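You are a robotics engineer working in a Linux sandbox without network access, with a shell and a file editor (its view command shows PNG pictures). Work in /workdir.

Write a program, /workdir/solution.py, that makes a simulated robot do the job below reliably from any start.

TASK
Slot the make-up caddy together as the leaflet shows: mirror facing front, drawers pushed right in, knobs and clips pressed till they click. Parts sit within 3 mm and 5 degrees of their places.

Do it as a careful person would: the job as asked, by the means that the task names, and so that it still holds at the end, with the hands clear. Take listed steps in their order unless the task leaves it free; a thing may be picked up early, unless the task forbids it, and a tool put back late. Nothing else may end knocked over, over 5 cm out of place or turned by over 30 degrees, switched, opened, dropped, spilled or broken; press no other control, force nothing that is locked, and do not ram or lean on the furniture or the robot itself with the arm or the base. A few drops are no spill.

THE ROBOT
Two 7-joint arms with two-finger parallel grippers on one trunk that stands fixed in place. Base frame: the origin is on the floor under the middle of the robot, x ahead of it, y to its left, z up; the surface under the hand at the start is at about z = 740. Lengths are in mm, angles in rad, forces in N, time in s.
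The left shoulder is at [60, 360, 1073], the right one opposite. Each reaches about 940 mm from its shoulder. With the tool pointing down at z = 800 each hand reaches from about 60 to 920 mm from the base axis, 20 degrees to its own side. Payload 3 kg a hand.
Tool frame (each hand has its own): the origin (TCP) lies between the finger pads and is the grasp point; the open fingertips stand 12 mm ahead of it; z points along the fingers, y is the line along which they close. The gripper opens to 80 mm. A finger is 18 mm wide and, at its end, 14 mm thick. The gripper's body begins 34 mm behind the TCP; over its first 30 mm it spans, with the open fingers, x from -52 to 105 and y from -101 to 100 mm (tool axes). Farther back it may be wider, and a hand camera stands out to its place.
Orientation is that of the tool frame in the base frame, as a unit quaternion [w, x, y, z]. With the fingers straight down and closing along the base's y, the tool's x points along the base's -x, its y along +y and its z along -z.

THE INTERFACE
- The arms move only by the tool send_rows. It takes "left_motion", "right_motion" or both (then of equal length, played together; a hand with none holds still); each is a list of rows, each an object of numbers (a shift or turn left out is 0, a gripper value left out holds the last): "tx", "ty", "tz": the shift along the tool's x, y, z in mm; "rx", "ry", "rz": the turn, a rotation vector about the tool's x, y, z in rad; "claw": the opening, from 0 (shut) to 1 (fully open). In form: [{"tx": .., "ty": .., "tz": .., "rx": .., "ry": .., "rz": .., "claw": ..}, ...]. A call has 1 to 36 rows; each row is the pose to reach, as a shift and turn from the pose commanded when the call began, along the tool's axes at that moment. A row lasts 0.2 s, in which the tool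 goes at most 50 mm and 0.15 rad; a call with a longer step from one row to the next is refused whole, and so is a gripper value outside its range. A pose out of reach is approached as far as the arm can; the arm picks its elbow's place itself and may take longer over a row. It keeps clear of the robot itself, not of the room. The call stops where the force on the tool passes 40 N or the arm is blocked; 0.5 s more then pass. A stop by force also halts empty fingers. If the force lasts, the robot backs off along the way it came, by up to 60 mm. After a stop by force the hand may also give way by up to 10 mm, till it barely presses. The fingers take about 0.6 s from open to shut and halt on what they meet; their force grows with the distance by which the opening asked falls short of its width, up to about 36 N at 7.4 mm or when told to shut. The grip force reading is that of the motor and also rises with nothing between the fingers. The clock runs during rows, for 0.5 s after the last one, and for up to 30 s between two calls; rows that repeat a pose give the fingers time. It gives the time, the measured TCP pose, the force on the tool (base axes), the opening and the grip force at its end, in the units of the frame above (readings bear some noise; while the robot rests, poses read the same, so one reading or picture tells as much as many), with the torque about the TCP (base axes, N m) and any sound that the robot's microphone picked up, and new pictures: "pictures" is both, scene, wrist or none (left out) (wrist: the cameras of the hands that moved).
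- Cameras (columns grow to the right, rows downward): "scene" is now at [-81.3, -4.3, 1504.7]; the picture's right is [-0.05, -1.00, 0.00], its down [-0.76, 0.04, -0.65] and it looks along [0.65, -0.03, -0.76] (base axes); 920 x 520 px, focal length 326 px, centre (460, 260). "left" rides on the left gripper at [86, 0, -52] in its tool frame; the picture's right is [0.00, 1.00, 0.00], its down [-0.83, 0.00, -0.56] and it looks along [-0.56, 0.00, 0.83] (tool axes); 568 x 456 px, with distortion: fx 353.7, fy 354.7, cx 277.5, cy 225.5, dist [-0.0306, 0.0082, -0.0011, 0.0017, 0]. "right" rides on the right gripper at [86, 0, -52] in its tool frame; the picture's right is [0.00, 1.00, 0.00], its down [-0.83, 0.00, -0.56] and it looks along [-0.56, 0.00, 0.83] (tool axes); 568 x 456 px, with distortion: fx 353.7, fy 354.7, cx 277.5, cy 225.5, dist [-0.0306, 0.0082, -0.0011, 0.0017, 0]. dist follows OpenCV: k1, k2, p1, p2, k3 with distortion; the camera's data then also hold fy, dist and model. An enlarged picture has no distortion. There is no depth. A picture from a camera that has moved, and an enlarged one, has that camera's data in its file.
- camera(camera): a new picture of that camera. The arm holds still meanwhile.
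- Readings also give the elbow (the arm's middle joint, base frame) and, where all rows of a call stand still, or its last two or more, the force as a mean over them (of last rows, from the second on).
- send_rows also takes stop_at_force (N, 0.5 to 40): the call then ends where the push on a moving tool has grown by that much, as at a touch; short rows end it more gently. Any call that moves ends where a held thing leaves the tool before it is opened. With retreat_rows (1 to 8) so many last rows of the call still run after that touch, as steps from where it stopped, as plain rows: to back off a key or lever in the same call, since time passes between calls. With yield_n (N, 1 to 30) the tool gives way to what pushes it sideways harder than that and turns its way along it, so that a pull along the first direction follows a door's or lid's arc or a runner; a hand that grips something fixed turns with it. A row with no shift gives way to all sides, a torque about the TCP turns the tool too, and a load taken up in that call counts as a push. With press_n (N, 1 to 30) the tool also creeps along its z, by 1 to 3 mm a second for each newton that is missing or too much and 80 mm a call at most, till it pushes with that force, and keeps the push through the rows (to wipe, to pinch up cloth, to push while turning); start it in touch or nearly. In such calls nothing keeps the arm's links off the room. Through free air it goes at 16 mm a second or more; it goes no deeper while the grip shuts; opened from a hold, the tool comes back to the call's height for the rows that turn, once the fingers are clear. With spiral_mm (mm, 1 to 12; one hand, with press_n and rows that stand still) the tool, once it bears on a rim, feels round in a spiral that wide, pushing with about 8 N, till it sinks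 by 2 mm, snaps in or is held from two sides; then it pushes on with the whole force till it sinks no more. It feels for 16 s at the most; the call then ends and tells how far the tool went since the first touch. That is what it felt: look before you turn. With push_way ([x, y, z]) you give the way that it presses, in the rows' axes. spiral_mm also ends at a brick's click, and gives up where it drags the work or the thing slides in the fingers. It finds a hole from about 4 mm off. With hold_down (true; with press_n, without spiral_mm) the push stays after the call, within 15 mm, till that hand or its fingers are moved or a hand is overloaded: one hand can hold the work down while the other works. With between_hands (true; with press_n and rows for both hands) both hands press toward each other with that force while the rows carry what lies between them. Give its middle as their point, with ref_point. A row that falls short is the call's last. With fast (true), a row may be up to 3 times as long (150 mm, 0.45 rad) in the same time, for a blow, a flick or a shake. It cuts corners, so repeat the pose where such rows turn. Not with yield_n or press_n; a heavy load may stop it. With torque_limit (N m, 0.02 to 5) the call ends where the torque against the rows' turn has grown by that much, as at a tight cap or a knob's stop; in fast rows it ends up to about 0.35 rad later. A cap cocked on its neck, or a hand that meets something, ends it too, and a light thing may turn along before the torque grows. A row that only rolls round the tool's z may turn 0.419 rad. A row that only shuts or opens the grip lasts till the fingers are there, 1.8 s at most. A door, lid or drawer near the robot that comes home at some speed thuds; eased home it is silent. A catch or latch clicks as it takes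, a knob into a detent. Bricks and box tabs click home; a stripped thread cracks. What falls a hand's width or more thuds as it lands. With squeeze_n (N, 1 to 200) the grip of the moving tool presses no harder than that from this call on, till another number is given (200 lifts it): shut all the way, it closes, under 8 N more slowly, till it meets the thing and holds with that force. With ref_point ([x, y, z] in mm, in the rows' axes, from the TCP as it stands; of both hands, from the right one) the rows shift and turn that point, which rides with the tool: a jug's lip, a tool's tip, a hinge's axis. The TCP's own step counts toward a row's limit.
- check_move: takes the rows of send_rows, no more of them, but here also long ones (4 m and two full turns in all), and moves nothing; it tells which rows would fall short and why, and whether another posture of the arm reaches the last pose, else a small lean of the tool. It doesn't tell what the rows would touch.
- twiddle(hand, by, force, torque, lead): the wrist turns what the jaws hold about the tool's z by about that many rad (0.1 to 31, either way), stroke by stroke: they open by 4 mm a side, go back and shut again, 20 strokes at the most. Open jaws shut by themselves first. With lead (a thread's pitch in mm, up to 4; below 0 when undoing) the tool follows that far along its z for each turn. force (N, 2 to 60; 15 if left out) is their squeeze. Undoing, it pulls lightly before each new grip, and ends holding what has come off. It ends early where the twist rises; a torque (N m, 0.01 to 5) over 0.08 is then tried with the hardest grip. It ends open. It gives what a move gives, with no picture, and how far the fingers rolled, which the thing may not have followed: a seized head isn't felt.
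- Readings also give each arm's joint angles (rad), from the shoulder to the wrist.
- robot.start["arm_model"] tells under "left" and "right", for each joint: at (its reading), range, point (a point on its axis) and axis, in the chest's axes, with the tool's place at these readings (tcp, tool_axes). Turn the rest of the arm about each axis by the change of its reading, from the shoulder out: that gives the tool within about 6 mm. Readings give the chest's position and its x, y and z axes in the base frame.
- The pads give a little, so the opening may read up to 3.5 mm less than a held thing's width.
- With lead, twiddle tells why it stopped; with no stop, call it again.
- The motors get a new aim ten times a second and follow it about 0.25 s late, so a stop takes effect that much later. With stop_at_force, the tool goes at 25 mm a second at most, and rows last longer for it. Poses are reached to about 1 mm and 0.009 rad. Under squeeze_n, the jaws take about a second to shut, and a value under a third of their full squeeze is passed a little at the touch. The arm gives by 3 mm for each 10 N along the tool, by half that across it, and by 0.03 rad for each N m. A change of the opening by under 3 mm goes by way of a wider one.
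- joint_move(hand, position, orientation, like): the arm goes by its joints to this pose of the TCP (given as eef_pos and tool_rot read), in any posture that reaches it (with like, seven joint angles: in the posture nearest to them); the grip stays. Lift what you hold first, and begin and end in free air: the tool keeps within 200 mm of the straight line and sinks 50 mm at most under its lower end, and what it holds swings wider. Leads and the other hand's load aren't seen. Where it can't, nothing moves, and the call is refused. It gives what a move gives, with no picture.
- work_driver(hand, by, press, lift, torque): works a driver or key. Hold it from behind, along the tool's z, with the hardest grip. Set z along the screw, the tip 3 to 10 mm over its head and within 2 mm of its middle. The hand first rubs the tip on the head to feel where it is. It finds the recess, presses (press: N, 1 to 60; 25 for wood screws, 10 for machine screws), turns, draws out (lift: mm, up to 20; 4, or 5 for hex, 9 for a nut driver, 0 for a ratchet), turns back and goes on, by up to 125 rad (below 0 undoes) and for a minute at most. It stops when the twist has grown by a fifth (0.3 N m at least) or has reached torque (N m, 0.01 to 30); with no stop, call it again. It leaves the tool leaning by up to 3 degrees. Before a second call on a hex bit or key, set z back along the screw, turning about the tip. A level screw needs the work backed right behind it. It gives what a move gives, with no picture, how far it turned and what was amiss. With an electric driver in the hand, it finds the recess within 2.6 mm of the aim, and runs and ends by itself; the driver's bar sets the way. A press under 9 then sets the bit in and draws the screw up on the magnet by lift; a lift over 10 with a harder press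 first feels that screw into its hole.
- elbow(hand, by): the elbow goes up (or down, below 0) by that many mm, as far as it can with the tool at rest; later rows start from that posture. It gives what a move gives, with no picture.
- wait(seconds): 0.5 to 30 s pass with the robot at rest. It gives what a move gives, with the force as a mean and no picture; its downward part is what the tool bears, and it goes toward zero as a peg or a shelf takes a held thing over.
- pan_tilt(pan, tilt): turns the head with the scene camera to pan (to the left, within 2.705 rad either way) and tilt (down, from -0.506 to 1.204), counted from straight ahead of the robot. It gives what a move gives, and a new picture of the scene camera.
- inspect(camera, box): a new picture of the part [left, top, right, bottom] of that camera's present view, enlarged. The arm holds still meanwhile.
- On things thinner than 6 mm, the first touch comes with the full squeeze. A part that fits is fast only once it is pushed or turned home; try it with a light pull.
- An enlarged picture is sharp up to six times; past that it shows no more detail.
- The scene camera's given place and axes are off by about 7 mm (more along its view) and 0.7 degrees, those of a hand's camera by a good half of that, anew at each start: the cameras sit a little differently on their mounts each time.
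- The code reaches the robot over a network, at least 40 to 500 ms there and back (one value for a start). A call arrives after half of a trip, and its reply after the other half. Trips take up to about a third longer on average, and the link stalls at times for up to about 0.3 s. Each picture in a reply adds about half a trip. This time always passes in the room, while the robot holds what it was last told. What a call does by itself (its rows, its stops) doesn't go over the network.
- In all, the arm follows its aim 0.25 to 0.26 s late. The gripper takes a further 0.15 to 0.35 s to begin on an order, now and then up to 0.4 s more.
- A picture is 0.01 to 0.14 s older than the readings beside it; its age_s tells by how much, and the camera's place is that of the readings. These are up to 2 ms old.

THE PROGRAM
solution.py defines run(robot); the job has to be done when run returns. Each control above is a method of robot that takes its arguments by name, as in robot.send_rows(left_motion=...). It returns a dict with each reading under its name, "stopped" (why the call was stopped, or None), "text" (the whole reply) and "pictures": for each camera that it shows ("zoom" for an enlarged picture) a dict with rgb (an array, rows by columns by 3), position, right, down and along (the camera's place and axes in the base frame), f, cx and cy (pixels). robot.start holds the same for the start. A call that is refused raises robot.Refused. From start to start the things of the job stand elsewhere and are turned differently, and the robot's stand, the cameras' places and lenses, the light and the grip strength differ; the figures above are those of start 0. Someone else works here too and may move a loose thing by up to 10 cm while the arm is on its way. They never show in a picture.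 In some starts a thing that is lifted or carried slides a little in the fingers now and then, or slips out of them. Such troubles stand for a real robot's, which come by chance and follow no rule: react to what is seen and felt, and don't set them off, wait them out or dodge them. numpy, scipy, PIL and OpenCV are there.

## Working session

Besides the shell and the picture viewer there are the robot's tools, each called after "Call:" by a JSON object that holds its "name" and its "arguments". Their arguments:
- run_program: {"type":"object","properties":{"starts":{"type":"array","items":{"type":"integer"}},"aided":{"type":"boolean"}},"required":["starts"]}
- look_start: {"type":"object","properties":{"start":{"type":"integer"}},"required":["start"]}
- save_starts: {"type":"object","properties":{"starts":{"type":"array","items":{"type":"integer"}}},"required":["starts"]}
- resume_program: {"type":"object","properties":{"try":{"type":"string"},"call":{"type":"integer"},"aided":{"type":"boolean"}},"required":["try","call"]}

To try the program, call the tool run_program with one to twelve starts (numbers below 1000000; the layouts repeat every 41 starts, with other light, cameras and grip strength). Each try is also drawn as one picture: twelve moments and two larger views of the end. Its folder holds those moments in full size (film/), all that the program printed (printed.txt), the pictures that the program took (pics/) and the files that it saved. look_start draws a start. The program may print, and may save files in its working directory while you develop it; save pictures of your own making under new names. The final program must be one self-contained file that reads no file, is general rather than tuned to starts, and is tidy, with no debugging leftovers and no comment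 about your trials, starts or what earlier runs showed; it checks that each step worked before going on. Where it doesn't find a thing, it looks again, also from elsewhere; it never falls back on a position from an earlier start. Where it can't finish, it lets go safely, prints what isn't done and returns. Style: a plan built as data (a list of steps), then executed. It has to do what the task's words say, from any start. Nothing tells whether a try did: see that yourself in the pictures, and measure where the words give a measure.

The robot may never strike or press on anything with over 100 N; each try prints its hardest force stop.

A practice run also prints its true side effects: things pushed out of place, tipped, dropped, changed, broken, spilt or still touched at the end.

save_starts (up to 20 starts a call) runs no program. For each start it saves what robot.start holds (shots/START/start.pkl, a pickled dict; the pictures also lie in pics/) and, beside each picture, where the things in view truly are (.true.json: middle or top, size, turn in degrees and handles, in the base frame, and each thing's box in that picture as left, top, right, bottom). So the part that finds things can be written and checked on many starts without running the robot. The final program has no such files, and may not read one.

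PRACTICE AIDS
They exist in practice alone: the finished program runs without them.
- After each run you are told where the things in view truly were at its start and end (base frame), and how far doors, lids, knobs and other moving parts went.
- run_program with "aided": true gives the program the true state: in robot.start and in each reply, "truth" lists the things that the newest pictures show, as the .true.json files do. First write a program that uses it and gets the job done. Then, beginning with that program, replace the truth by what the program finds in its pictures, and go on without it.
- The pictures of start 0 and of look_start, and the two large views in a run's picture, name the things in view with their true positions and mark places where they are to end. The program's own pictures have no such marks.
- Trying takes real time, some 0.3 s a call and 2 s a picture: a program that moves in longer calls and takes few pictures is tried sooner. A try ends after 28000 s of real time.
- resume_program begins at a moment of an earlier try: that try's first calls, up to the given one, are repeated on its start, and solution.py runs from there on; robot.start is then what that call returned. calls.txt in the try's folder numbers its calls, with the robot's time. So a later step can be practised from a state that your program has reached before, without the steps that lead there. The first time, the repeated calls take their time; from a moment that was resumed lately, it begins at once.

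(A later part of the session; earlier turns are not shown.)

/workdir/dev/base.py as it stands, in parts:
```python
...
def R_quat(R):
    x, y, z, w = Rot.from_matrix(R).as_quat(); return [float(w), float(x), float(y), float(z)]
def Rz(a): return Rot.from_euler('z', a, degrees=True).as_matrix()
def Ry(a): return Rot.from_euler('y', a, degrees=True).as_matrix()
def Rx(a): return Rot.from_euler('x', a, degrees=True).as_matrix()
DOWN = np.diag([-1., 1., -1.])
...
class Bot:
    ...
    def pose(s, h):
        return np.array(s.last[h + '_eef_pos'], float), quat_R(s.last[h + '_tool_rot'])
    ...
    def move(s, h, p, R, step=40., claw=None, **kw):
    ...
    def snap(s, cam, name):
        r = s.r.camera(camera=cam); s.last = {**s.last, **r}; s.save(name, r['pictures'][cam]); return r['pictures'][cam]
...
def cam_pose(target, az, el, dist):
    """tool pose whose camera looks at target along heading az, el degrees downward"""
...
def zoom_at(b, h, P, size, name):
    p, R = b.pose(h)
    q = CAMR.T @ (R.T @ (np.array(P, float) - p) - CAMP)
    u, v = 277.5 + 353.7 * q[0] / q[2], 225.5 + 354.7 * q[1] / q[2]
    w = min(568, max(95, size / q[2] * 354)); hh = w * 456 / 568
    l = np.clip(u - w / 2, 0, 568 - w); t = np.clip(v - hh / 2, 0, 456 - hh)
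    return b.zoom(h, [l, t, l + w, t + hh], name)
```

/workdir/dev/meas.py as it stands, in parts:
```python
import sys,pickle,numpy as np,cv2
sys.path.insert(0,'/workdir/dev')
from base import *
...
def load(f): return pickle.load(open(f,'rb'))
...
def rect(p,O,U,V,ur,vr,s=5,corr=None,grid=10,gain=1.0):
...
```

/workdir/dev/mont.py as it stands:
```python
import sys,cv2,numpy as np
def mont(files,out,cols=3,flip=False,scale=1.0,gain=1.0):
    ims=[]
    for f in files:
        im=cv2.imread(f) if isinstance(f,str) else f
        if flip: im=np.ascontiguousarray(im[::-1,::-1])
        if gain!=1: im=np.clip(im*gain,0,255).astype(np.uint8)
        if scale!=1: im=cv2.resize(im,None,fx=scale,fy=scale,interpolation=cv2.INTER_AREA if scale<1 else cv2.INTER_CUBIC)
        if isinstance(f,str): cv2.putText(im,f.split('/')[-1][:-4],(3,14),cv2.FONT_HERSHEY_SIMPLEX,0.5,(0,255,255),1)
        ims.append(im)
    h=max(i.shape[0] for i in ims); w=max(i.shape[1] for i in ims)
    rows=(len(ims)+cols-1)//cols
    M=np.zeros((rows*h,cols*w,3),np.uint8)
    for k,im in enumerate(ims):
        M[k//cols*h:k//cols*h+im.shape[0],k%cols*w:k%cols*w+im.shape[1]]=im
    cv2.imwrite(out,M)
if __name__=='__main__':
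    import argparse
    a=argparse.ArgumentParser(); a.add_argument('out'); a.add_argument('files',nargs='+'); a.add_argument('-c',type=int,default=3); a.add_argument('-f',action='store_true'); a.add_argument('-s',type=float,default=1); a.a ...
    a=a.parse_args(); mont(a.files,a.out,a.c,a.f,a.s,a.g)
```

Call:
{"name": "run_program", "arguments": {"starts": [1,2,3,5,7,9,10,23,27,29], "aided": true}}

```text
start 1: the program ran to its end; ended at 6 s after 7 calls; force stops 0; side effects: none; picture: runs/007_start1/film.png
truly, at the start (base frame, mm): caddy base middle [540.0, -63.0, 746.0], turned -40.0 degrees; sloping side wall middle [628.0, 238.0, 792.0], turned -90.0 degrees; left post wall middle [628.0, 152.0, 830.0], turned -90.0 degrees; sloping side wall middle [628.0, 196.0, 792.0], turned -90.0 degrees; right post wall middle [628.0, 115.0, 830.0], turned -90.0 degrees; pocket front middle [751.0, 240.0, 772.0], turned 90.0 degrees; pocket divider middle [796.0, 240.0, 782.0], turned 90.0 degrees; pocket front middle [751.0, 144.0, 772.0], turned -90.0 degrees; pocket divider middle [796.0, 144.0, 782.0], turned -90.0 degrees; arched mirror middle [840.0, 192.0, 783.0], turned -90.0 degrees; long back board middle [843.0, -75.0, 788.0], turned -90.0 degrees; drawer shelf middle [776.0, -290.0, 758.0], turned -90.0 degrees; window board middle [776.0, -413.0, 758.0], turned -89.0 degrees; small drawer middle [539.0, -279.0, 759.0], turned -57.0 degrees; small drawer middle [557.0, -438.0, 759.0], turned -63.0 degrees; brush cup middle [611.0, 321.0, 790.0], turned 132.0 degrees
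truly, at the end (base frame, mm): caddy base middle [540.0, -63.0, 746.0], turned -40.0 degrees; sloping side wall middle [628.0, 238.0, 792.0], turned -90.0 degrees; left post wall middle [628.0, 152.0, 830.0], turned -90.0 degrees; sloping side wall middle [628.0, 196.0, 792.0], turned -90.0 degrees; right post wall middle [628.0, 115.0, 830.0], turned -90.0 degrees; pocket front middle [751.0, 240.0, 772.0], turned 90.0 degrees; pocket divider middle [796.0, 240.0, 782.0], turned 90.0 degrees; pocket front middle [751.0, 144.0, 772.0], turned -90.0 degrees; pocket divider middle [796.0, 144.0, 782.0], turned -90.0 degrees; arched mirror middle [840.0, 192.0, 783.0], turned -90.0 degrees; long back board middle [843.0, -75.0, 788.0], turned -90.0 degrees; drawer shelf middle [776.0, -290.0, 758.0], turned -90.0 degrees; window board middle [776.0, -413.0, 758.0], turned -89.0 degrees; small drawer middle [539.0, -279.0, 759.0], turned -57.0 degrees; small drawer middle [557.0, -438.0, 759.0], turned -63.0 degrees; brush cup middle [611.0, 321.0, 790.0], turned 132.0 degrees

start 2: the program ran to its end; ended at 8 s after 7 calls; force stops 0; side effects: none; picture: runs/007_start2/film.png
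truly, at the start (base frame, mm): caddy base middle [510.0, -38.0, 746.0], turned -4.0 degrees; sloping side wall middle [578.0, 188.0, 792.0], turned -90.0 degrees; left post wall middle [578.0, 102.0, 830.0], turned -90.0 degrees; sloping side wall middle [578.0, 146.0, 792.0], turned -90.0 degrees; right post wall middle [578.0, 65.0, 830.0], turned -90.0 degrees; pocket front middle [701.0, 190.0, 772.0], turned 90.0 degrees; pocket divider middle [746.0, 190.0, 782.0], turned 90.0 degrees; pocket front middle [701.0, 94.0, 772.0], turned -90.0 degrees; pocket divider middle [746.0, 94.0, 782.0], turned -90.0 degrees; arched mirror middle [790.0, 142.0, 783.0], turned -90.0 degrees; long back board middle [793.0, -125.0, 788.0], turned -90.0 degrees; drawer shelf middle [734.0, -332.0, 758.0], turned -91.0 degrees; window board middle [724.0, -477.0, 758.0], turned -90.0 degrees; small drawer middle [534.0, -298.0, 759.0], turned -115.0 degrees; small drawer middle [541.0, -477.0, 759.0], turned -108.0 degrees; brush cup middle [503.0, 297.0, 790.0], turned -15.0 degrees
truly, at the end (base frame, mm): caddy base middle [510.0, -38.0, 746.0], turned -4.0 degrees; sloping side wall middle [578.0, 188.0, 792.0], turned -90.0 degrees; left post wall middle [578.0, 102.0, 830.0], turned -90.0 degrees; sloping side wall middle [578.0, 146.0, 792.0], turned -90.0 degrees; right post wall middle [578.0, 65.0, 830.0], turned -90.0 degrees; pocket front middle [701.0, 190.0, 772.0], turned 90.0 degrees; pocket divider middle [746.0, 190.0, 782.0], turned 90.0 degrees; pocket front middle [701.0, 94.0, 772.0], turned -90.0 degrees; pocket divider middle [746.0, 94.0, 782.0], turned -90.0 degrees; arched mirror middle [790.0, 142.0, 783.0], turned -90.0 degrees; long back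 board middle [793.0, -125.0, 788.0], turned -90.0 degrees; drawer shelf middle [734.0, -332.0, 758.0], turned -91.0 degrees; window board middle [724.0, -477.0, 758.0], turned -90.0 degrees; small drawer middle [534.0, -298.0, 759.0], turned -115.0 degrees; small drawer middle [541.0, -477.0, 759.0], turned -108.0 degrees; brush cup middle [503.0, 297.0, 790.0], turned -15.0 degrees

start 3: the program ran to its end; ended at 7 s after 7 calls; force stops 0; side effects: none; picture: runs/007_start3/film.png
truly, at the start (base frame, mm): caddy base middle [437.0, -99.0, 746.0], turned -3.0 degrees; sloping side wall middle [578.0, 138.0, 792.0], turned -90.0 degrees; left post wall middle [578.0, 52.0, 830.0], turned -90.0 degrees; sloping side wall middle [578.0, 96.0, 792.0], turned -90.0 degrees; right post wall middle [578.0, 15.0, 830.0], turned -90.0 degrees; pocket front middle [701.0, 140.0, 772.0], turned 90.0 degrees; pocket divider middle [746.0, 140.0, 782.0], turned 90.0 degrees; pocket front middle [701.0, 44.0, 772.0], turned -90.0 degrees; pocket divider middle [746.0, 44.0, 782.0], turned -90.0 degrees; arched mirror middle [790.0, 92.0, 783.0], turned -90.0 degrees; long back board middle [793.0, -175.0, 788.0], turned -90.0 degrees; drawer shelf middle [726.0, -390.0, 758.0], turned -90.0 degrees; window board middle [724.0, -527.0, 758.0], turned -90.0 degrees; small drawer middle [524.0, -303.0, 759.0], turned -103.0 degrees; small drawer middle [508.0, -445.0, 759.0], turned -125.0 degrees; brush cup middle [546.0, 277.0, 790.0], turned -138.0 degrees
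truly, at the end (base frame, mm): caddy base middle [437.0, -99.0, 746.0], turned -3.0 degrees; sloping side wall middle [578.0, 138.0, 792.0], turned -90.0 degrees; left post wall middle [578.0, 52.0, 830.0], turned -90.0 degrees; sloping side wall middle [578.0, 96.0, 792.0], turned -90.0 degrees; right post wall middle [578.0, 15.0, 830.0], turned -90.0 degrees; pocket front middle [701.0, 140.0, 772.0], turned 90.0 degrees; pocket divider middle [746.0, 140.0, 782.0], turned 90.0 degrees; pocket front middle [701.0, 44.0, 772.0], turned -90.0 degrees; pocket divider middle [746.0, 44.0, 782.0], turned -90.0 degrees; arched mirror middle [790.0, 92.0, 783.0], turned -90.0 degrees; long back board middle [793.0, -175.0, 788.0], turned -90.0 degrees; drawer shelf middle [726.0, -390.0, 758.0], turned -90.0 degrees; window board middle [724.0, -527.0, 758.0], turned -90.0 degrees; small drawer middle [524.0, -303.0, 759.0], turned -103.0 degrees; small drawer middle [508.0, -445.0, 759.0], turned -125.0 degrees; brush cup middle [546.0, 277.0, 790.0], turned -138.0 degrees

start 5: the program ran to its end; ended at 7 s after 7 calls; force stops 0; side effects: none; picture: runs/007_start5/film.png
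truly, at the start (base frame, mm): caddy base middle [504.0, -124.0, 746.0], turned -47.0 degrees; sloping side wall middle [578.0, 188.0, 792.0], turned -90.0 degrees; left post wall middle [578.0, 102.0, 830.0], turned -90.0 degrees; sloping side wall middle [578.0, 146.0, 792.0], turned -90.0 degrees; right post wall middle [578.0, 65.0, 830.0], turned -90.0 degrees; pocket front middle [701.0, 190.0, 772.0], turned 90.0 degrees; pocket divider middle [746.0, 190.0, 782.0], turned 90.0 degrees; pocket front middle [701.0, 94.0, 772.0], turned -90.0 degrees; pocket divider middle [746.0, 94.0, 782.0], turned -90.0 degrees; arched mirror middle [790.0, 142.0, 783.0], turned -90.0 degrees; long back board middle [793.0, -125.0, 788.0], turned -90.0 degrees; drawer shelf middle [726.0, -340.0, 758.0], turned -90.0 degrees; window board middle [724.0, -477.0, 758.0], turned -90.0 degrees; small drawer middle [450.0, -343.0, 759.0], turned -73.0 degrees; small drawer middle [591.0, -360.0, 759.0], turned -100.0 degrees; brush cup middle [774.0, 262.0, 790.0], turned 0.0 degrees
truly, at the end (base frame, mm): caddy base middle [504.0, -124.0, 746.0], turned -47.0 degrees; sloping side wall middle [578.0, 188.0, 792.0], turned -90.0 degrees; left post wall middle [578.0, 102.0, 830.0], turned -90.0 degrees; sloping side wall middle [578.0, 146.0, 792.0], turned -90.0 degrees; right post wall middle [578.0, 65.0, 830.0], turned -90.0 degrees; pocket front middle [701.0, 190.0, 772.0], turned 90.0 degrees; pocket divider middle [746.0, 190.0, 782.0], turned 90.0 degrees; pocket front middle [701.0, 94.0, 772.0], turned -90.0 degrees; pocket divider middle [746.0, 94.0, 782.0], turned -90.0 degrees; arched mirror middle [790.0, 142.0, 783.0], turned -90.0 degrees; long back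 board middle [793.0, -125.0, 788.0], turned -90.0 degrees; drawer shelf middle [726.0, -340.0, 758.0], turned -90.0 degrees; window board middle [724.0, -477.0, 758.0], turned -90.0 degrees; small drawer middle [450.0, -343.0, 759.0], turned -73.0 degrees; small drawer middle [591.0, -360.0, 759.0], turned -100.0 degrees; brush cup middle [774.0, 262.0, 790.0], turned 0.0 degrees
SHORT [ 2.8  0.8 -1.8] clock: 2.5
left_eef_pos: [452.8, 400.8, 1048.2]
left_tool_rot: [0.002, 0.0, 1.0, -0.002]
left_wrist_force: [0.5, 0.2, -0.3]
left_torque: [-0.02, 0.02, 0.01]
left_grip_width: 79.9
left_grasp_force: 0.1
left_joint angles: [0.028, -0.447, -0.129, 2.587, -0.063, 0.997, -0.054]
left_elbow: [-2.5, 372.0, 1393.2]
right_eef_pos: [576.5, -342.2, 1071.4]
right_tool_rot: [0.0, 0.0, 1.0, 0.0]
right_wrist_force: [-0.5, -0.2, -0.1]
right_torque: [-0.02, 0.03, -0.01]
right_grip_width: 80.2
right_grasp_force: 0.0
right_joint angles: [0.037, -0.091, -0.002, 2.175, 0.0, 1.058, 0.033]
right_elbow: [112.8, -360.1, 1393.9]
left joints allow a turn about the tool's z of: [4.363, -2.967]
chest position: [0.2, 0.1, 1072.9]
chest axes: [[1.0, 0.0001, -0.0002], [-0.0001, 1.0, 0.0001], [0.0002, -0.0001, 1.0]]
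head pan, tilt: [-0.087, 0.838]

start 7: the program ran to its end; ended at 9 s after 7 calls; force stops 0; side effects: none; picture: runs/007_start7/film.png
truly, at the start (base frame, mm): caddy base middle [487.0, -50.0, 746.0], turned -173.0 degrees; sloping side wall middle [628.0, 238.0, 792.0], turned -90.0 degrees; left post wall middle [628.0, 152.0, 830.0], turned -90.0 degrees; sloping side wall middle [628.0, 196.0, 792.0], turned -90.0 degrees; right post wall middle [628.0, 115.0, 830.0], turned -90.0 degrees; pocket front middle [751.0, 240.0, 772.0], turned 90.0 degrees; pocket divider middle [796.0, 240.0, 782.0], turned 90.0 degrees; pocket front middle [751.0, 144.0, 772.0], turned -90.0 degrees; pocket divider middle [796.0, 144.0, 782.0], turned -90.0 degrees; arched mirror middle [840.0, 192.0, 783.0], turned -90.0 degrees; long back board middle [843.0, -75.0, 788.0], turned -90.0 degrees; drawer shelf middle [776.0, -290.0, 758.0], turned -90.0 degrees; window board middle [772.0, -427.0, 758.0], turned -91.0 degrees; small drawer middle [536.0, -216.0, 759.0], turned -78.0 degrees; small drawer middle [633.0, -383.0, 759.0], turned -119.0 degrees; brush cup middle [562.0, 318.0, 790.0], turned 37.0 degrees
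truly, at the end (base frame, mm): caddy base middle [487.0, -50.0, 746.0], turned -173.0 degrees; sloping side wall middle [628.0, 238.0, 792.0], turned -90.0 degrees; left post wall middle [628.0, 152.0, 830.0], turned -90.0 degrees; sloping side wall middle [628.0, 196.0, 792.0], turned -90.0 degrees; right post wall middle [628.0, 115.0, 830.0], turned -90.0 degrees; pocket front middle [751.0, 240.0, 772.0], turned 90.0 degrees; pocket divider middle [796.0, 240.0, 782.0], turned 90.0 degrees; pocket front middle [751.0, 144.0, 772.0], turned -90.0 degrees; pocket divider middle [796.0, 144.0, 782.0], turned -90.0 degrees; arched mirror middle [840.0, 192.0, 783.0], turned -90.0 degrees; long back board middle [843.0, -75.0, 788.0], turned -90.0 degrees; drawer shelf middle [776.0, -290.0, 758.0], turned -90.0 degrees; window board middle [772.0, -427.0, 758.0], turned -91.0 degrees; small drawer middle [536.0, -216.0, 759.0], turned -78.0 degrees; small drawer middle [633.0, -383.0, 759.0], turned -119.0 degrees; brush cup middle [562.0, 318.0, 790.0], turned 37.0 degrees

start 9: the program ran to its end; ended at 6 s after 7 calls; force stops 0; side effects: none; picture: runs/007_start9/film.png
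truly, at the start (base frame, mm): caddy base middle [563.0, -97.0, 746.0], turned -88.0 degrees; sloping side wall middle [578.0, 238.0, 792.0], turned -90.0 degrees; left post wall middle [578.0, 151.0, 830.0], turned -90.0 degrees; sloping side wall middle [578.0, 196.0, 792.0], turned -90.0 degrees; right post wall middle [578.0, 115.0, 830.0], turned -90.0 degrees; pocket front middle [701.0, 240.0, 772.0], turned 90.0 degrees; pocket divider middle [746.0, 240.0, 782.0], turned 90.0 degrees; pocket front middle [701.0, 144.0, 772.0], turned -90.0 degrees; pocket divider middle [746.0, 144.0, 782.0], turned -90.0 degrees; arched mirror middle [790.0, 192.0, 783.0], turned -90.0 degrees; long back board middle [793.0, -75.0, 788.0], turned -90.0 degrees; drawer shelf middle [726.0, -290.0, 758.0], turned -90.0 degrees; window board middle [724.0, -427.0, 758.0], turned -90.0 degrees; small drawer middle [503.0, -289.0, 759.0], turned -88.0 degrees; small drawer middle [514.0, -414.0, 759.0], turned -80.0 degrees; brush cup middle [404.0, 122.0, 790.0], turned 138.0 degrees
truly, at the end (base frame, mm): caddy base middle [563.0, -97.0, 746.0], turned -88.0 degrees; sloping side wall middle [578.0, 238.0, 792.0], turned -90.0 degrees; left post wall middle [578.0, 151.0, 830.0], turned -90.0 degrees; sloping side wall middle [578.0, 196.0, 792.0], turned -90.0 degrees; right post wall middle [578.0, 115.0, 830.0], turned -90.0 degrees; pocket front middle [701.0, 240.0, 772.0], turned 90.0 degrees; pocket divider middle [746.0, 240.0, 782.0], turned 90.0 degrees; pocket front middle [701.0, 144.0, 772.0], turned -90.0 degrees; pocket divider middle [746.0, 144.0, 782.0], turned -90.0 degrees; arched mirror middle [790.0, 192.0, 783.0], turned -90.0 degrees; long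 back board middle [793.0, -75.0, 788.0], turned -90.0 degrees; drawer shelf middle [726.0, -290.0, 758.0], turned -90.0 degrees; window board middle [724.0, -427.0, 758.0], turned -90.0 degrees; small drawer middle [503.0, -289.0, 759.0], turned -88.0 degrees; small drawer middle [514.0, -414.0, 759.0], turned -80.0 degrees; brush cup middle [404.0, 122.0, 790.0], turned 138.0 degrees

start 10: the program ran to its end; ended at 5 s after 7 calls; force stops 0; side effects: none; picture: runs/007_start10/film.png
truly, at the start (base frame, mm): caddy base middle [489.0, -35.0, 746.0], turned 38.0 degrees; sloping side wall middle [578.0, 238.0, 792.0], turned -90.0 degrees; left post wall middle [578.0, 152.0, 830.0], turned -90.0 degrees; sloping side wall middle [578.0, 196.0, 792.0], turned -90.0 degrees; right post wall middle [578.0, 115.0, 830.0], turned -90.0 degrees; pocket front middle [701.0, 240.0, 772.0], turned 90.0 degrees; pocket divider middle [746.0, 240.0, 782.0], turned 90.0 degrees; pocket front middle [701.0, 144.0, 772.0], turned -90.0 degrees; pocket divider middle [746.0, 144.0, 782.0], turned -90.0 degrees; arched mirror middle [790.0, 192.0, 783.0], turned -90.0 degrees; long back board middle [793.0, -75.0, 788.0], turned -90.0 degrees; drawer shelf middle [731.0, -298.0, 758.0], turned -92.0 degrees; window board middle [724.0, -427.0, 758.0], turned -90.0 degrees; small drawer middle [493.0, -245.0, 759.0], turned -90.0 degrees; small drawer middle [460.0, -440.0, 759.0], turned -76.0 degrees; brush cup middle [381.0, 282.0, 790.0], turned -40.0 degrees
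truly, at the end (base frame, mm): caddy base middle [489.0, -35.0, 746.0], turned 38.0 degrees; sloping side wall middle [578.0, 238.0, 792.0], turned -90.0 degrees; left post wall middle [578.0, 152.0, 830.0], turned -90.0 degrees; sloping side wall middle [578.0, 196.0, 792.0], turned -90.0 degrees; right post wall middle [578.0, 115.0, 830.0], turned -90.0 degrees; pocket front middle [701.0, 240.0, 772.0], turned 90.0 degrees; pocket divider middle [746.0, 240.0, 782.0], turned 90.0 degrees; pocket front middle [701.0, 144.0, 772.0], turned -90.0 degrees; pocket divider middle [746.0, 144.0, 782.0], turned -90.0 degrees; arched mirror middle [790.0, 192.0, 783.0], turned -90.0 degrees; long back board middle [793.0, -75.0, 788.0], turned -90.0 degrees; drawer shelf middle [731.0, -298.0, 758.0], turned -92.0 degrees; window board middle [724.0, -427.0, 758.0], turned -90.0 degrees; small drawer middle [493.0, -245.0, 759.0], turned -90.0 degrees; small drawer middle [460.0, -440.0, 759.0], turned -76.0 degrees; brush cup middle [381.0, 282.0, 790.0], turned -40.0 degrees

start 23: the program ran to its end; ended at 7 s after 7 calls; force stops 0; side effects: none; picture: runs/007_start23/film.png
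truly, at the start (base frame, mm): caddy base middle [478.0, -22.0, 746.0], turned 29.0 degrees; sloping side wall middle [578.0, 238.0, 792.0], turned -90.0 degrees; left post wall middle [578.0, 152.0, 830.0], turned -90.0 degrees; sloping side wall middle [578.0, 196.0, 792.0], turned -90.0 degrees; right post wall middle [578.0, 115.0, 830.0], turned -90.0 degrees; pocket front middle [701.0, 240.0, 772.0], turned 90.0 degrees; pocket divider middle [746.0, 240.0, 782.0], turned 90.0 degrees; pocket front middle [701.0, 144.0, 772.0], turned -90.0 degrees; pocket divider middle [746.0, 144.0, 782.0], turned -90.0 degrees; arched mirror middle [790.0, 192.0, 783.0], turned -90.0 degrees; long back board middle [793.0, -75.0, 788.0], turned -90.0 degrees; drawer shelf middle [724.0, -281.0, 758.0], turned -91.0 degrees; window board middle [724.0, -423.0, 758.0], turned -87.0 degrees; small drawer middle [553.0, -286.0, 759.0], turned -74.0 degrees; small drawer middle [527.0, -418.0, 759.0], turned -78.0 degrees; brush cup middle [596.0, 293.0, 790.0], turned -166.0 degrees
truly, at the end (base frame, mm): caddy base middle [478.0, -22.0, 746.0], turned 29.0 degrees; sloping side wall middle [578.0, 238.0, 792.0], turned -90.0 degrees; left post wall middle [578.0, 152.0, 830.0], turned -90.0 degrees; sloping side wall middle [578.0, 196.0, 792.0], turned -90.0 degrees; right post wall middle [578.0, 115.0, 830.0], turned -90.0 degrees; pocket front middle [701.0, 240.0, 772.0], turned 90.0 degrees; pocket divider middle [746.0, 240.0, 782.0], turned 90.0 degrees; pocket front middle [701.0, 144.0, 772.0], turned -90.0 degrees; pocket divider middle [746.0, 144.0, 782.0], turned -90.0 degrees; arched mirror middle [790.0, 192.0, 783.0], turned -90.0 degrees; long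 back board middle [793.0, -75.0, 788.0], turned -90.0 degrees; drawer shelf middle [724.0, -281.0, 758.0], turned -91.0 degrees; window board middle [724.0, -423.0, 758.0], turned -87.0 degrees; small drawer middle [553.0, -286.0, 759.0], turned -74.0 degrees; small drawer middle [527.0, -418.0, 759.0], turned -78.0 degrees; brush cup middle [596.0, 293.0, 790.0], turned -166.0 degrees

start 27: the program ran to its end; ended at 7 s after 7 calls; force stops 0; side effects: none; picture: runs/007_start27/film.png
truly, at the start (base frame, mm): caddy base middle [452.0, -87.0, 746.0], turned 51.0 degrees; sloping side wall middle [578.0, 238.0, 792.0], turned -90.0 degrees; left post wall middle [578.0, 151.0, 830.0], turned -90.0 degrees; sloping side wall middle [578.0, 196.0, 792.0], turned -90.0 degrees; right post wall middle [578.0, 115.0, 830.0], turned -90.0 degrees; pocket front middle [701.0, 240.0, 772.0], turned 90.0 degrees; pocket divider middle [746.0, 240.0, 782.0], turned 90.0 degrees; pocket front middle [701.0, 144.0, 772.0], turned -90.0 degrees; pocket divider middle [746.0, 144.0, 782.0], turned -90.0 degrees; arched mirror middle [790.0, 192.0, 783.0], turned -90.0 degrees; long back board middle [793.0, -75.0, 788.0], turned -90.0 degrees; drawer shelf middle [726.0, -290.0, 758.0], turned -90.0 degrees; window board middle [730.0, -414.0, 758.0], turned -91.0 degrees; small drawer middle [499.0, -299.0, 759.0], turned -72.0 degrees; small drawer middle [538.0, -442.0, 759.0], turned -82.0 degrees; brush cup middle [594.0, 350.0, 790.0], turned -91.0 degrees
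truly, at the end (base frame, mm): caddy base middle [452.0, -87.0, 746.0], turned 51.0 degrees; sloping side wall middle [578.0, 238.0, 792.0], turned -90.0 degrees; left post wall middle [578.0, 151.0, 830.0], turned -90.0 degrees; sloping side wall middle [578.0, 196.0, 792.0], turned -90.0 degrees; right post wall middle [578.0, 115.0, 830.0], turned -90.0 degrees; pocket front middle [701.0, 240.0, 772.0], turned 90.0 degrees; pocket divider middle [746.0, 240.0, 782.0], turned 90.0 degrees; pocket front middle [701.0, 144.0, 772.0], turned -90.0 degrees; pocket divider middle [746.0, 144.0, 782.0], turned -90.0 degrees; arched mirror middle [790.0, 192.0, 783.0], turned -90.0 degrees; long back board middle [793.0, -75.0, 788.0], turned -90.0 degrees; drawer shelf middle [726.0, -290.0, 758.0], turned -90.0 degrees; window board middle [730.0, -414.0, 758.0], turned -91.0 degrees; small drawer middle [499.0, -299.0, 759.0], turned -72.0 degrees; small drawer middle [538.0, -442.0, 759.0], turned -82.0 degrees; brush cup middle [594.0, 350.0, 790.0], turned -91.0 degrees

start 29: the program ran to its end; ended at 7 s after 7 calls; force stops 0; side effects: none; picture: runs/007_start29/film.png
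truly, at the start (base frame, mm): caddy base middle [454.0, -130.0, 746.0], turned -2.0 degrees; sloping side wall middle [578.0, 138.0, 792.0], turned -90.0 degrees; left post wall middle [578.0, 52.0, 830.0], turned -90.0 degrees; sloping side wall middle [578.0, 96.0, 792.0], turned -90.0 degrees; right post wall middle [578.0, 15.0, 830.0], turned -90.0 degrees; pocket front middle [701.0, 140.0, 772.0], turned 90.0 degrees; pocket divider middle [746.0, 140.0, 782.0], turned 90.0 degrees; pocket front middle [701.0, 44.0, 772.0], turned -90.0 degrees; pocket divider middle [746.0, 44.0, 782.0], turned -90.0 degrees; arched mirror middle [790.0, 92.0, 783.0], turned -90.0 degrees; long back board middle [793.0, -175.0, 788.0], turned -90.0 degrees; drawer shelf middle [726.0, -390.0, 758.0], turned -90.0 degrees; window board middle [726.0, -528.0, 758.0], turned -87.0 degrees; small drawer middle [494.0, -287.0, 759.0], turned -83.0 degrees; small drawer middle [539.0, -487.0, 759.0], turned -116.0 degrees; brush cup middle [546.0, 217.0, 790.0], turned 3.0 degrees
truly, at the end (base frame, mm): caddy base middle [454.0, -130.0, 746.0], turned -2.0 degrees; sloping side wall middle [578.0, 138.0, 792.0], turned -90.0 degrees; left post wall middle [578.0, 52.0, 830.0], turned -90.0 degrees; sloping side wall middle [578.0, 96.0, 792.0], turned -90.0 degrees; right post wall middle [578.0, 15.0, 830.0], turned -90.0 degrees; pocket front middle [701.0, 140.0, 772.0], turned 90.0 degrees; pocket divider middle [746.0, 140.0, 782.0], turned 90.0 degrees; pocket front middle [701.0, 44.0, 772.0], turned -90.0 degrees; pocket divider middle [746.0, 44.0, 782.0], turned -90.0 degrees; arched mirror middle [790.0, 92.0, 783.0], turned -90.0 degrees; long back board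 middle [793.0, -175.0, 788.0], turned -90.0 degrees; drawer shelf middle [726.0, -390.0, 758.0], turned -90.0 degrees; window board middle [726.0, -528.0, 758.0], turned -87.0 degrees; small drawer middle [494.0, -287.0, 759.0], turned -83.0 degrees; small drawer middle [539.0, -487.0, 759.0], turned -116.0 degrees; brush cup middle [546.0, 217.0, 790.0], turned 3.0 degrees
```

```bash
cd /workdir; python3 - <<'EOF'
import sys; sys.path.insert(0,'/workdir/dev')
from meas import *
ims=[]
for s in [1, 2, 3, 5, 7, 9, 10, 23, 27, 29]:
    a=load(f'runs/007_start{s}/all.pkl')['pic']
    hsv=cv2.cvtColor(cv2.GaussianBlur(a['rgb'],(0,0),1),cv2.COLOR_RGB2HSV).astype(int)
    im=np.ascontiguousarray(a['rgb'][90:340,:,::-1][::-1,::-1]); cv2.putText(im,str(s),(3,20),0,0.7,(0,255,255),2)
    ims.append(im)
mont(ims,'pics/m1.png',3)
EOF
```

```text
(no output)
```

View /workdir/pics/m1.png

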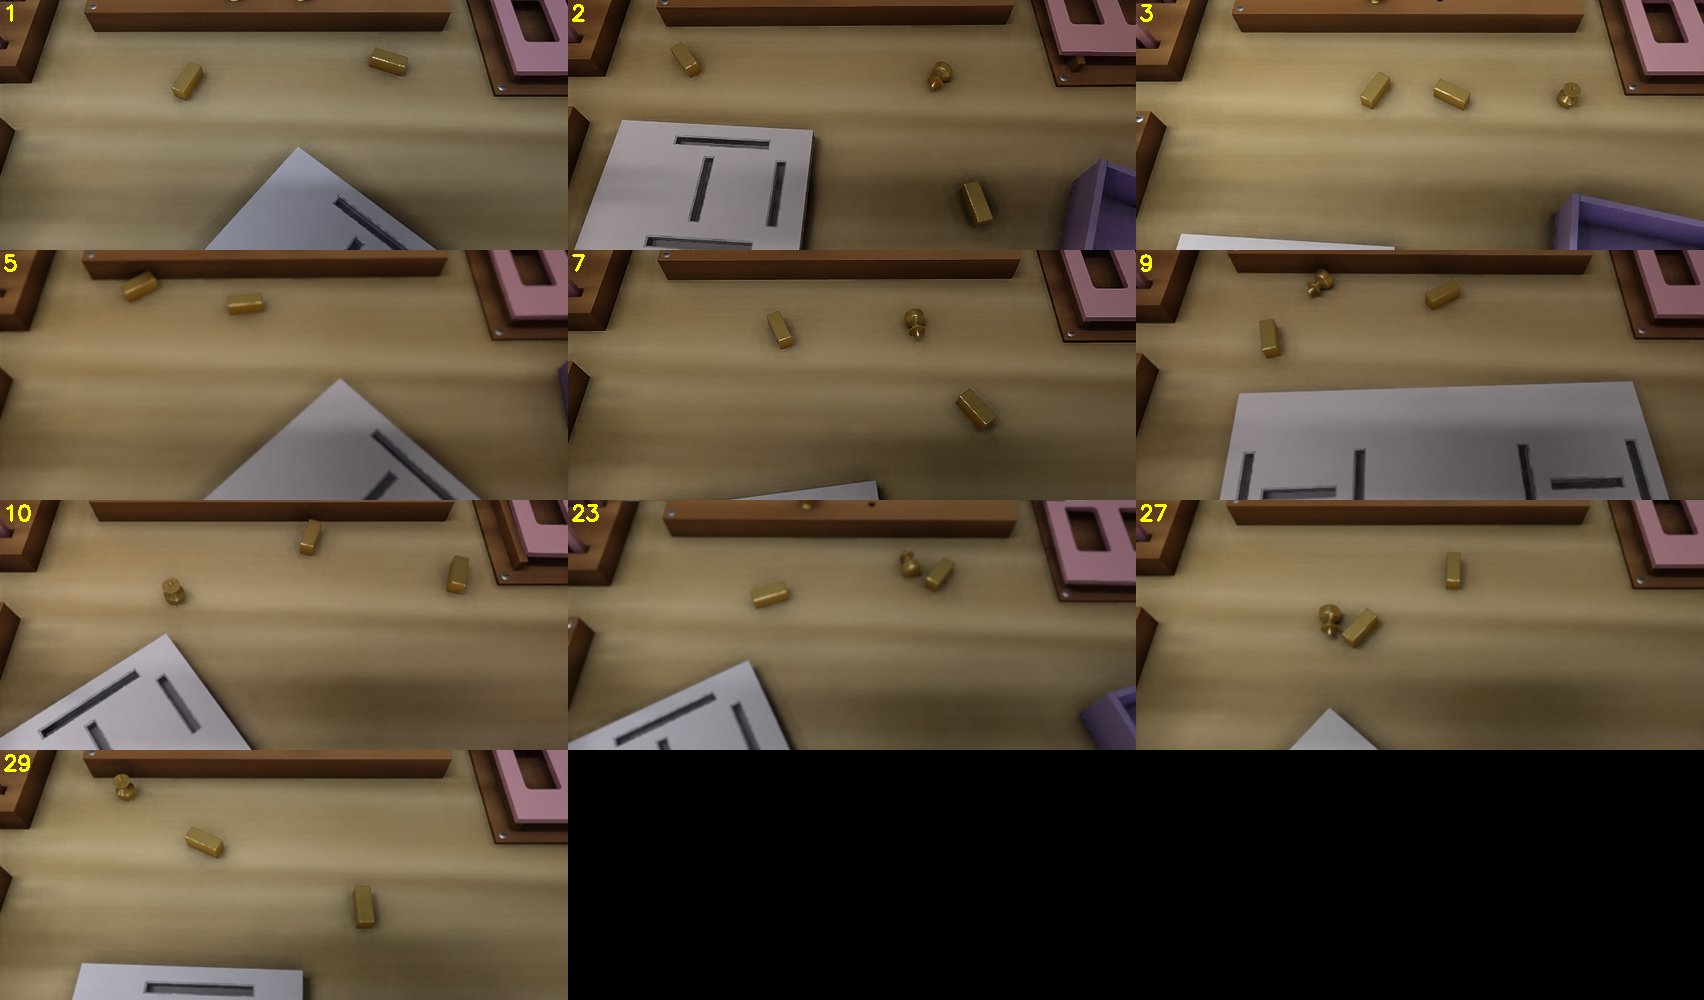

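```bash
cd /workdir; cat >> dev/base.py <<'EOF'

class Arm:
    def __init__(s, m, chest):
        s.at = np.array(m['at']); s.lo, s.hi = np.array(m['range']).T
        s.pt = np.array(m['point']) + chest; s.ax = np.array(m['axis']); s.ax /= np.linalg.norm(s.ax, axis=1)[:, None]
        s.tcp = np.array(m['tcp']) + chest; s.R0 = np.array(m['tool_axes']).T
    def fk(s, q):
        R = np.eye(3); t = np.zeros(3); pts = []; axs = []
        Rs = Rot.from_rotvec(s.ax * (q - s.at)[:, None]).as_matrix()
        for i in range(7):
            pts.append(R @ s.pt[i] + t); axs.append(R @ s.ax[i])
            t = t + R @ (s.pt[i] - Rs[i] @ s.pt[i]); R = R @ Rs[i]
        return R @ s.tcp + t, R @ s.R0, np.array(pts), np.array(axs)
    def ik(s, p, R, q0, pref=None):
        q = np.array(q0, float)
        for it in range(80):
            t, Rt, pts, axs = s.fk(q)
            e = np.r_[(p - t) / 300, Rot.from_matrix(R @ Rt.T).as_rotvec()]
            J = np.vstack([np.cross(axs, t - pts).T / 300, axs.T])
            Ji = J.T @ np.linalg.inv(J @ J.T + 1e-3 * np.eye(6))
            g = np.zeros(7); g[2] = -(q[2] - (pref or 0)); g[4] = -0.2 * q[4]
            dq = Ji @ e + (np.eye(7) - Ji @ J) @ g * (0.5 if it < 60 else 0)
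            dq *= min(1, 0.4 / abs(dq).max())
            q = np.clip(q + dq, s.lo + .05, s.hi - .05)
        return q, np.linalg.norm(e)

def jgo(b, h, p, R, q0=None):
    arm = Arm(b.r.start['arm_model'][h], np.array(b.r.start['chest position']))
    q, e = arm.ik(np.array(p, float), R, q0 if q0 is not None else [0.2, 0.2, 0, 2.0, 0, 0.9, 0.])
    t0 = b.last['clock']
    b.last = b.r.joint_move(hand=h, position=[float(x) for x in p], orientation=R_quat(R), like=[float(x) for x in q])
    pp, RR = b.pose(h)
    print('jgo', h, np.round(p), 'ik', round(e, 4), np.round(q, 2), 'got', np.round(b.last[h + '_joint angles'] - q, 2), 'err', np.round(pp - p, 1), np.round(np.degrees(Rot.from_matrix(RR @ R.T).as_rotvec()), 2), 'dt', round(b.last['clock'] - t0, 1), b.last['stopped'], b.last[h + '_elbow'])
    b.cmd[h] = (np.array(p, float), R)
def claw(b, h, c, n=1, **kw):
    b.last = b.r.send_rows(**{h + '_motion': [{'claw': c}] * n}, **kw)
    print('claw', b.last[h + '_grip_width'], b.last[h + '_grasp_force'], b.last[h + '_wrist_force'])
EOF
cat > dev/ex5.py <<'EOF'
def run(robot):
    b = Bot(robot)
    def view(h, name, P, az, el, dist, sizes):
        p, R = cam_pose(P, az, el, dist)
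        jgo(b, h, p, R); b.last = robot.wait(seconds=0.5)
        for k, (Q, s) in enumerate(sizes): zoom_at(b, h, Q if Q is not None else P, s, f'{name}_{k}')
    G = np.array([450, 170, 950.])
    jgo(b, 'left', G, DOWN)
    print(b.last['text'])
    view('right', 'gA', G + [0, 0, 70], 90, 5, 420, [(None, 420), (G + [0, 0, 20], 220)])
    for nm, yaw in (('gB', -90), ('gC', -180), ('gD', -45), ('gE', 45)):
        jgo(b, 'left', G, Rz(yaw) @ DOWN); b.last = robot.wait(seconds=0.5)
        zoom_at(b, 'right', G + [0, 0, 70], 420, nm + '_0'); zoom_at(b, 'right', G + [0, 0, 20], 220, nm + '_1')
        if nm == 'gB':
            claw(b, 'left', 0.3); zoom_at(b, 'right', G + [0, 0, 10], 110, nm + '_2'); claw(b, 'left', 1)
    jgo(b, 'left', G, Rz(0) @ DOWN); b.last = robot.wait(seconds=0.5)
    zoom_at(b, 'right', G + [0, 40, 10], 110, 'gA_2')
EOF
cat dev/base.py dev/ex5.py > solution.py
```

```text
(no output)
```

Call:
{"name": "run_program", "arguments": {"starts": [0], "aided": true}}

```text
start 0: the program ran to its end; ended at 36 s after 27 calls; force stops 0; side effects: none; picture: runs/008_start0/film.png
truly, at the start (base frame, mm): caddy base middle [478.0, -66.0, 746.0], turned -143.0 degrees; sloping side wall middle [578.0, 238.0, 792.0], turned -90.0 degrees; left post wall middle [578.0, 151.0, 830.0], turned -90.0 degrees; sloping side wall middle [578.0, 196.0, 792.0], turned -90.0 degrees; right post wall middle [578.0, 115.0, 830.0], turned -90.0 degrees; pocket front middle [701.0, 240.0, 772.0], turned 90.0 degrees; pocket divider middle [746.0, 240.0, 782.0], turned 90.0 degrees; pocket front middle [701.0, 144.0, 772.0], turned -90.0 degrees; pocket divider middle [746.0, 144.0, 782.0], turned -90.0 degrees; arched mirror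 middle [790.0, 192.0, 783.0], turned -90.0 degrees; long back board middle [793.0, -75.0, 788.0], turned -90.0 degrees; drawer shelf middle [726.0, -290.0, 758.0], turned -90.0 degrees; window board middle [724.0, -427.0, 758.0], turned -90.0 degrees; small drawer middle [583.0, -301.0, 759.0], turned -99.0 degrees; small drawer middle [555.0, -442.0, 759.0], turned -67.0 degrees; brush cup middle [702.0, 384.0, 790.0], turned 4.0 degrees
truly, at the end (base frame, mm): caddy base middle [478.0, -66.0, 746.0], turned -143.0 degrees; sloping side wall middle [578.0, 238.0, 792.0], turned -90.0 degrees; left post wall middle [578.0, 151.0, 830.0], turned -90.0 degrees; sloping side wall middle [578.0, 196.0, 792.0], turned -90.0 degrees; right post wall middle [578.0, 115.0, 830.0], turned -90.0 degrees; pocket front middle [701.0, 240.0, 772.0], turned 90.0 degrees; pocket divider middle [746.0, 240.0, 782.0], turned 90.0 degrees; pocket front middle [701.0, 144.0, 772.0], turned -90.0 degrees; pocket divider middle [746.0, 144.0, 782.0], turned -90.0 degrees; arched mirror middle [790.0, 192.0, 783.0], turned -90.0 degrees; long back board middle [793.0, -75.0, 788.0], turned -90.0 degrees; drawer shelf middle [726.0, -290.0, 758.0], turned -90.0 degrees; window board middle [724.0, -427.0, 758.0], turned -90.0 degrees; small drawer middle [583.0, -301.0, 759.0], turned -99.0 degrees; small drawer middle [555.0, -442.0, 759.0], turned -67.0 degrees; brush cup middle [702.0, 384.0, 790.0], turned 4.0 degrees
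jgo left [450. 170. 950.] ik 0.0 [ 0.45 -0.15 -0.    2.59  0.    0.7   0.45] got [-0.02  0.    0.02 -0.    0.   -0.   -0.  ] err [ 0.1 -0.2 -0.1] [ 0.   -0.11  0.  ] dt 1.6 None [89.8, 338.1, 1397.9]
clock: 1.6
left_eef_pos: [450.1, 169.8, 949.9]
left_tool_rot: [0.001, 0.0, 1.0, 0.0]
left_wrist_force: [0.6, 0.3, 0.4]
left_torque: [-0.01, 0.01, -0.03]
left_grip_width: 80.2
left_grasp_force: 0.0
left_joint angles: [0.435, -0.147, 0.021, 2.588, 0.003, 0.696, 0.452]
left_elbow: [89.8, 338.1, 1397.9]
right_eef_pos: [569.8, -289.9, 1071.9]
right_tool_rot: [0.0, 0.0, 1.0, 0.0]
right_wrist_force: [0.6, 1.0, 0.1]
right_torque: [-0.01, 0.0, 0.0]
right_grip_width: 80.0
right_grasp_force: 0.1
right_joint angles: [0.082, -0.096, 0.054, 2.18, 0.005, 1.058, 0.133]
right_elbow: [110.4, -352.3, 1394.4]
chest position: [-0.1, -0.2, 1072.8]
chest axes: [[1.0, 0.0001, 0.0001], [-0.0001, 1.0, 0.0001], [-0.0001, -0.0001, 1.0]]
head pan, tilt: [-0.052, 0.862]
jgo right [ 450. -154. 1090.] ik 0.0 [ 0.29 -0.4  -0.07  2.58  1.03  1.03 -1.94] got [ 0.01  0.   -0.01  0.   -0.   -0.   -0.  ] err [ 0.2 -0.3 -0.3] [ 0.02 -0.29  0.22] dt 3.8 None [14.2, -382.0, 1396.4]
jgo left [450. 170. 950.] ik 0.0 [ 0.45 -0.15 -0.    2.59  0.    0.7  -1.12] got [ 0.01  0.   -0.   -0.   -0.    0.    0.  ] err [ 0.1  0.3 -0.1] [-0.    0.16  0.08] dt 3.8 None [93.1, 345.8, 1398.8]
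claw 23.9 0.0 [0.3, 0.6, -0.5]
claw 79.8 0.0 [-0.9, 0.1, -0.1]
jgo left [450. 170. 950.] ik 0.0 [ 0.45 -0.15 -0.    2.59  0.    0.7  -2.69] got [ 0.03  0.   -0.03 -0.   -0.01 -0.    0.01] err [-0.3 -0.2  0.1] [ 0.23 -0.11 -0.  ] dt 3.1 None [91.1, 346.9, 1401.2]
jgo left [450. 170. 950.] ik 0.0 [ 0.45 -0.15 -0.    2.59  0.    0.7  -0.33] got [-0.07  0.    0.08 -0.    0.02  0.   -0.01] err [0.  0.3 0.1] [ 0.04  0.11 -0.03] dt 4.9 None [90.6, 343.0, 1399.3]
jgo left [450. 170. 950.] ik 0.0 [ 0.45 -0.15 -0.    2.59  0.    0.7   1.24] got [-0.04  0.    0.04 -0.    0.01 -0.   -0.  ] err [ 0.  -0.1  0. ] [-0.04  0.11  0.18] dt 3.8 None [89.8, 343.1, 1399.2]
jgo left [450. 170. 950.] ik 0.0 [ 0.45 -0.15 -0.    2.59  0.    0.7   0.45] got [ 0.02  0.   -0.02 -0.   -0.    0.   -0.  ] err [0.1 0.2 0.1] [-0.11  0.23  0.  ] dt 2.9 None [92.3, 346.7, 1398.6]
```

```bash
cd /workdir; python3 - <<'EOF'
import sys; sys.path.insert(0,'/workdir/dev')
from meas import *
corr=np.r_[2,1.35,-2.4,np.radians([.12,-.19,.28])]
ims=[]
for n in ['gA_0','gB_0','gC_0']:
    p=load(f'runs/008_start0/{n}.pkl')['pic']
    ims.append(rect(p,[450,170,950],[1,0,0],[0,0,1],(-150,150),(-30,260),1.9,corr,grid=20,gain=1.3))
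for n in ['gA_1','gB_1','gB_2']:
    p=load(f'runs/008_start0/{n}.pkl')['pic']
    if n=='gB_2': ims.append(rect(p,[450,170,950],[1,0,0],[0,0,1],(-50,50),(-25,70),5.7,corr,grid=10,gain=1.6))
    else: ims.append(rect(p,[450,170,950],[1,0,0],[0,0,1],(-110,110),(-30,120),2.6,corr,grid=20,gain=1.3))
mont(ims,'pics/m1.png',3)
EOF
```

```text
(no output)
```

View /workdir/pics/m1.png

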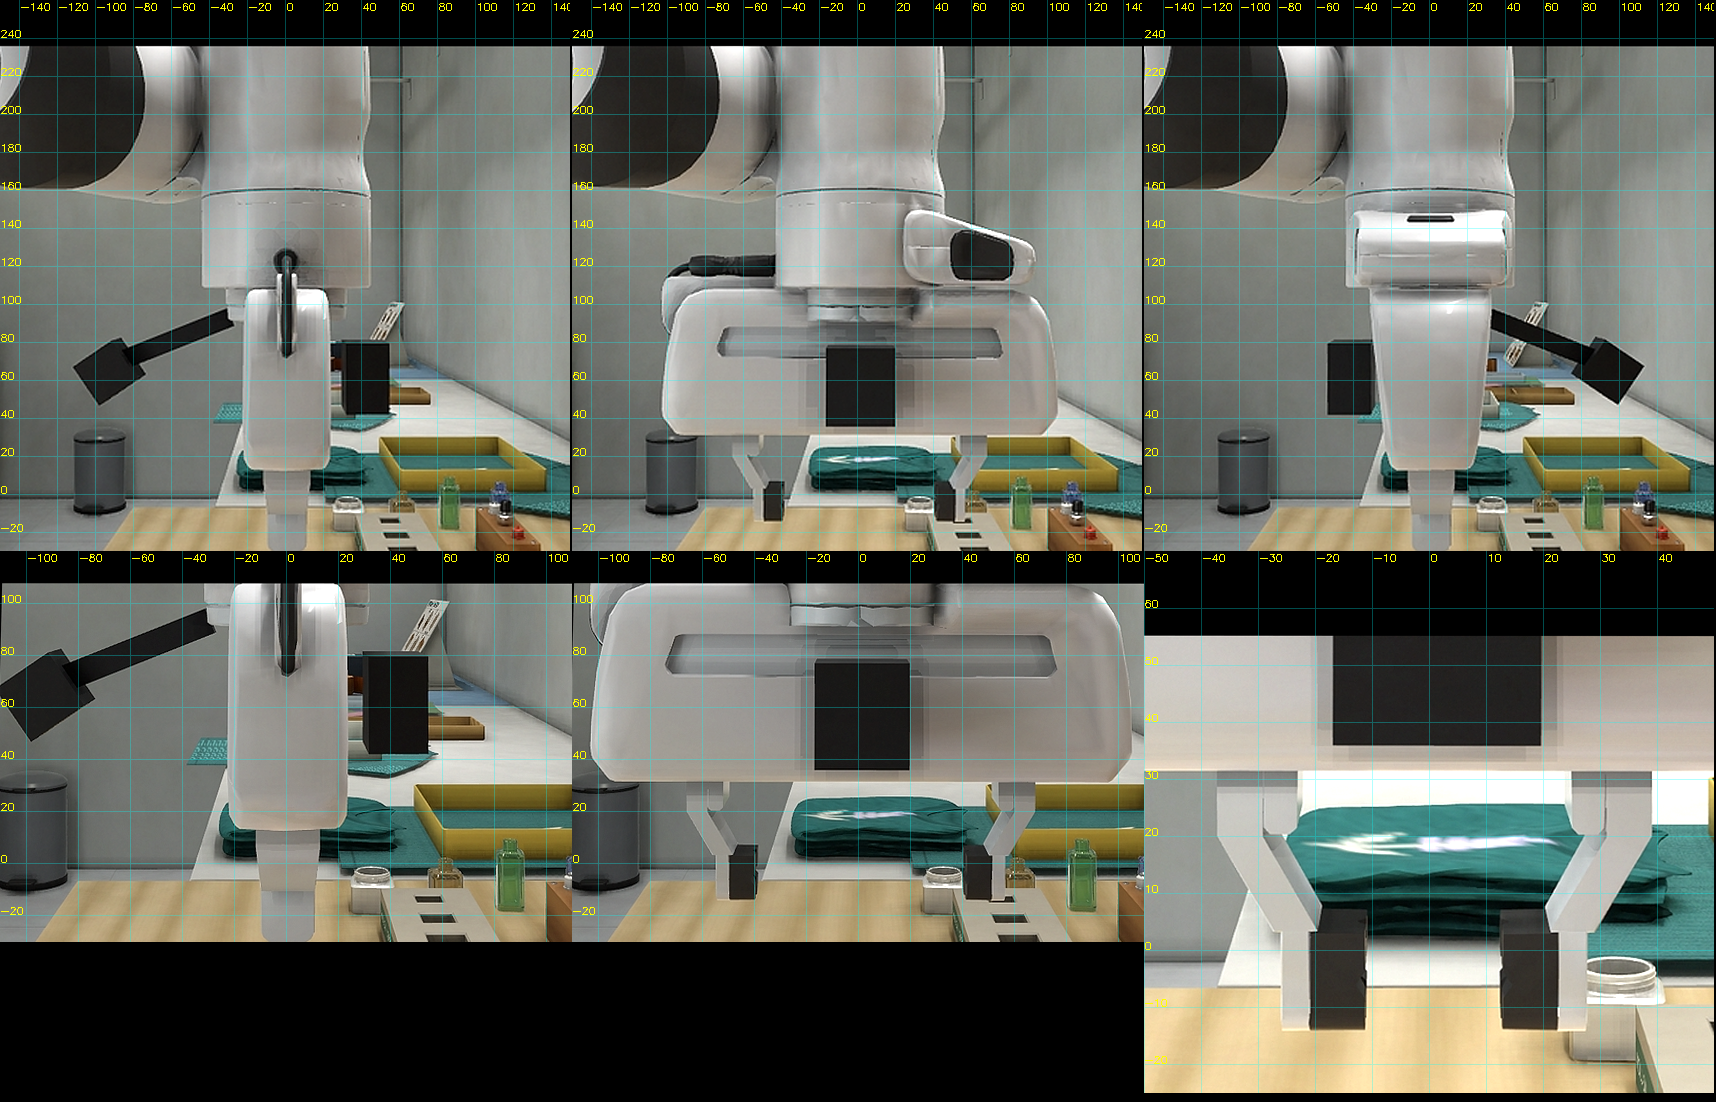

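```bash
cd /workdir; cat > dev/ex6.py <<'EOF'
def run(robot):
    b = Bot(robot)
    G = np.array([430, 120, 1000.])
    p, R = cam_pose(G + [0, 0, -50], 90, 15, 330)
    jgo(b, 'right', p, R)
    def show(name, P, R, op, Rshow, size, dz, back=True):
        P = np.array(P, float)
        jgo(b, 'left', [P[0], P[1], 1000], R); claw(b, 'left', op / 80)
        b.move('left', P + [0, 0, 20], R); b.move('left', P, R, step=5)
        claw(b, 'left', 0)
        b.move('left', P + [0, 0, 30], R, step=5); print(b.last['left_wrist_force'])
        b.move('left', [P[0], P[1], max(1020, P[2] + 190)], R)
        jgo(b, 'left', G, Rshow); b.last = robot.wait(seconds=0.5); print(name, b.last['left_wrist_force'], b.last['left_grip_width'])
        zoom_at(b, 'right', G + [0, 0, dz], size, name + '_0')
        zoom_at(b, 'right', G + [0, 0, dz*1.7], size/2, name + '_1')
        b.snap('left', name + '_own')
        jgo(b, 'left', [P[0], P[1], max(1020, P[2] + 190)], R)
        if back:
            b.move('left', P + [0, 0, 30], R); b.move('left', P + [0, 0, 1], R, step=5, stop_at_force=8); claw(b, 'left', op / 80)
            b.move('left', [P[0], P[1], 1000], R)
    show('post', [598, 113, 905], DOWN, 16, DOWN, 240, -75)
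    show('side', [622, 238, 828], Ry(40) @ DOWN, 16, Ry(40) @ DOWN, 170, -40)
    show('div', [746, 240, 810], Rz(-90) @ DOWN, 16, DOWN, 130, -30)
    show('front', [701, 240, 785], Rx(-30) @ Rz(-90) @ DOWN, 16, Ry(-30) @ DOWN, 130, -20)
    show('mirror', [790, 192, 812], Rz(-90) @ DOWN, 16, DOWN, 150, -30)
EOF
cat dev/base.py dev/ex6.py > solution.py
```

```text
(no output)
```

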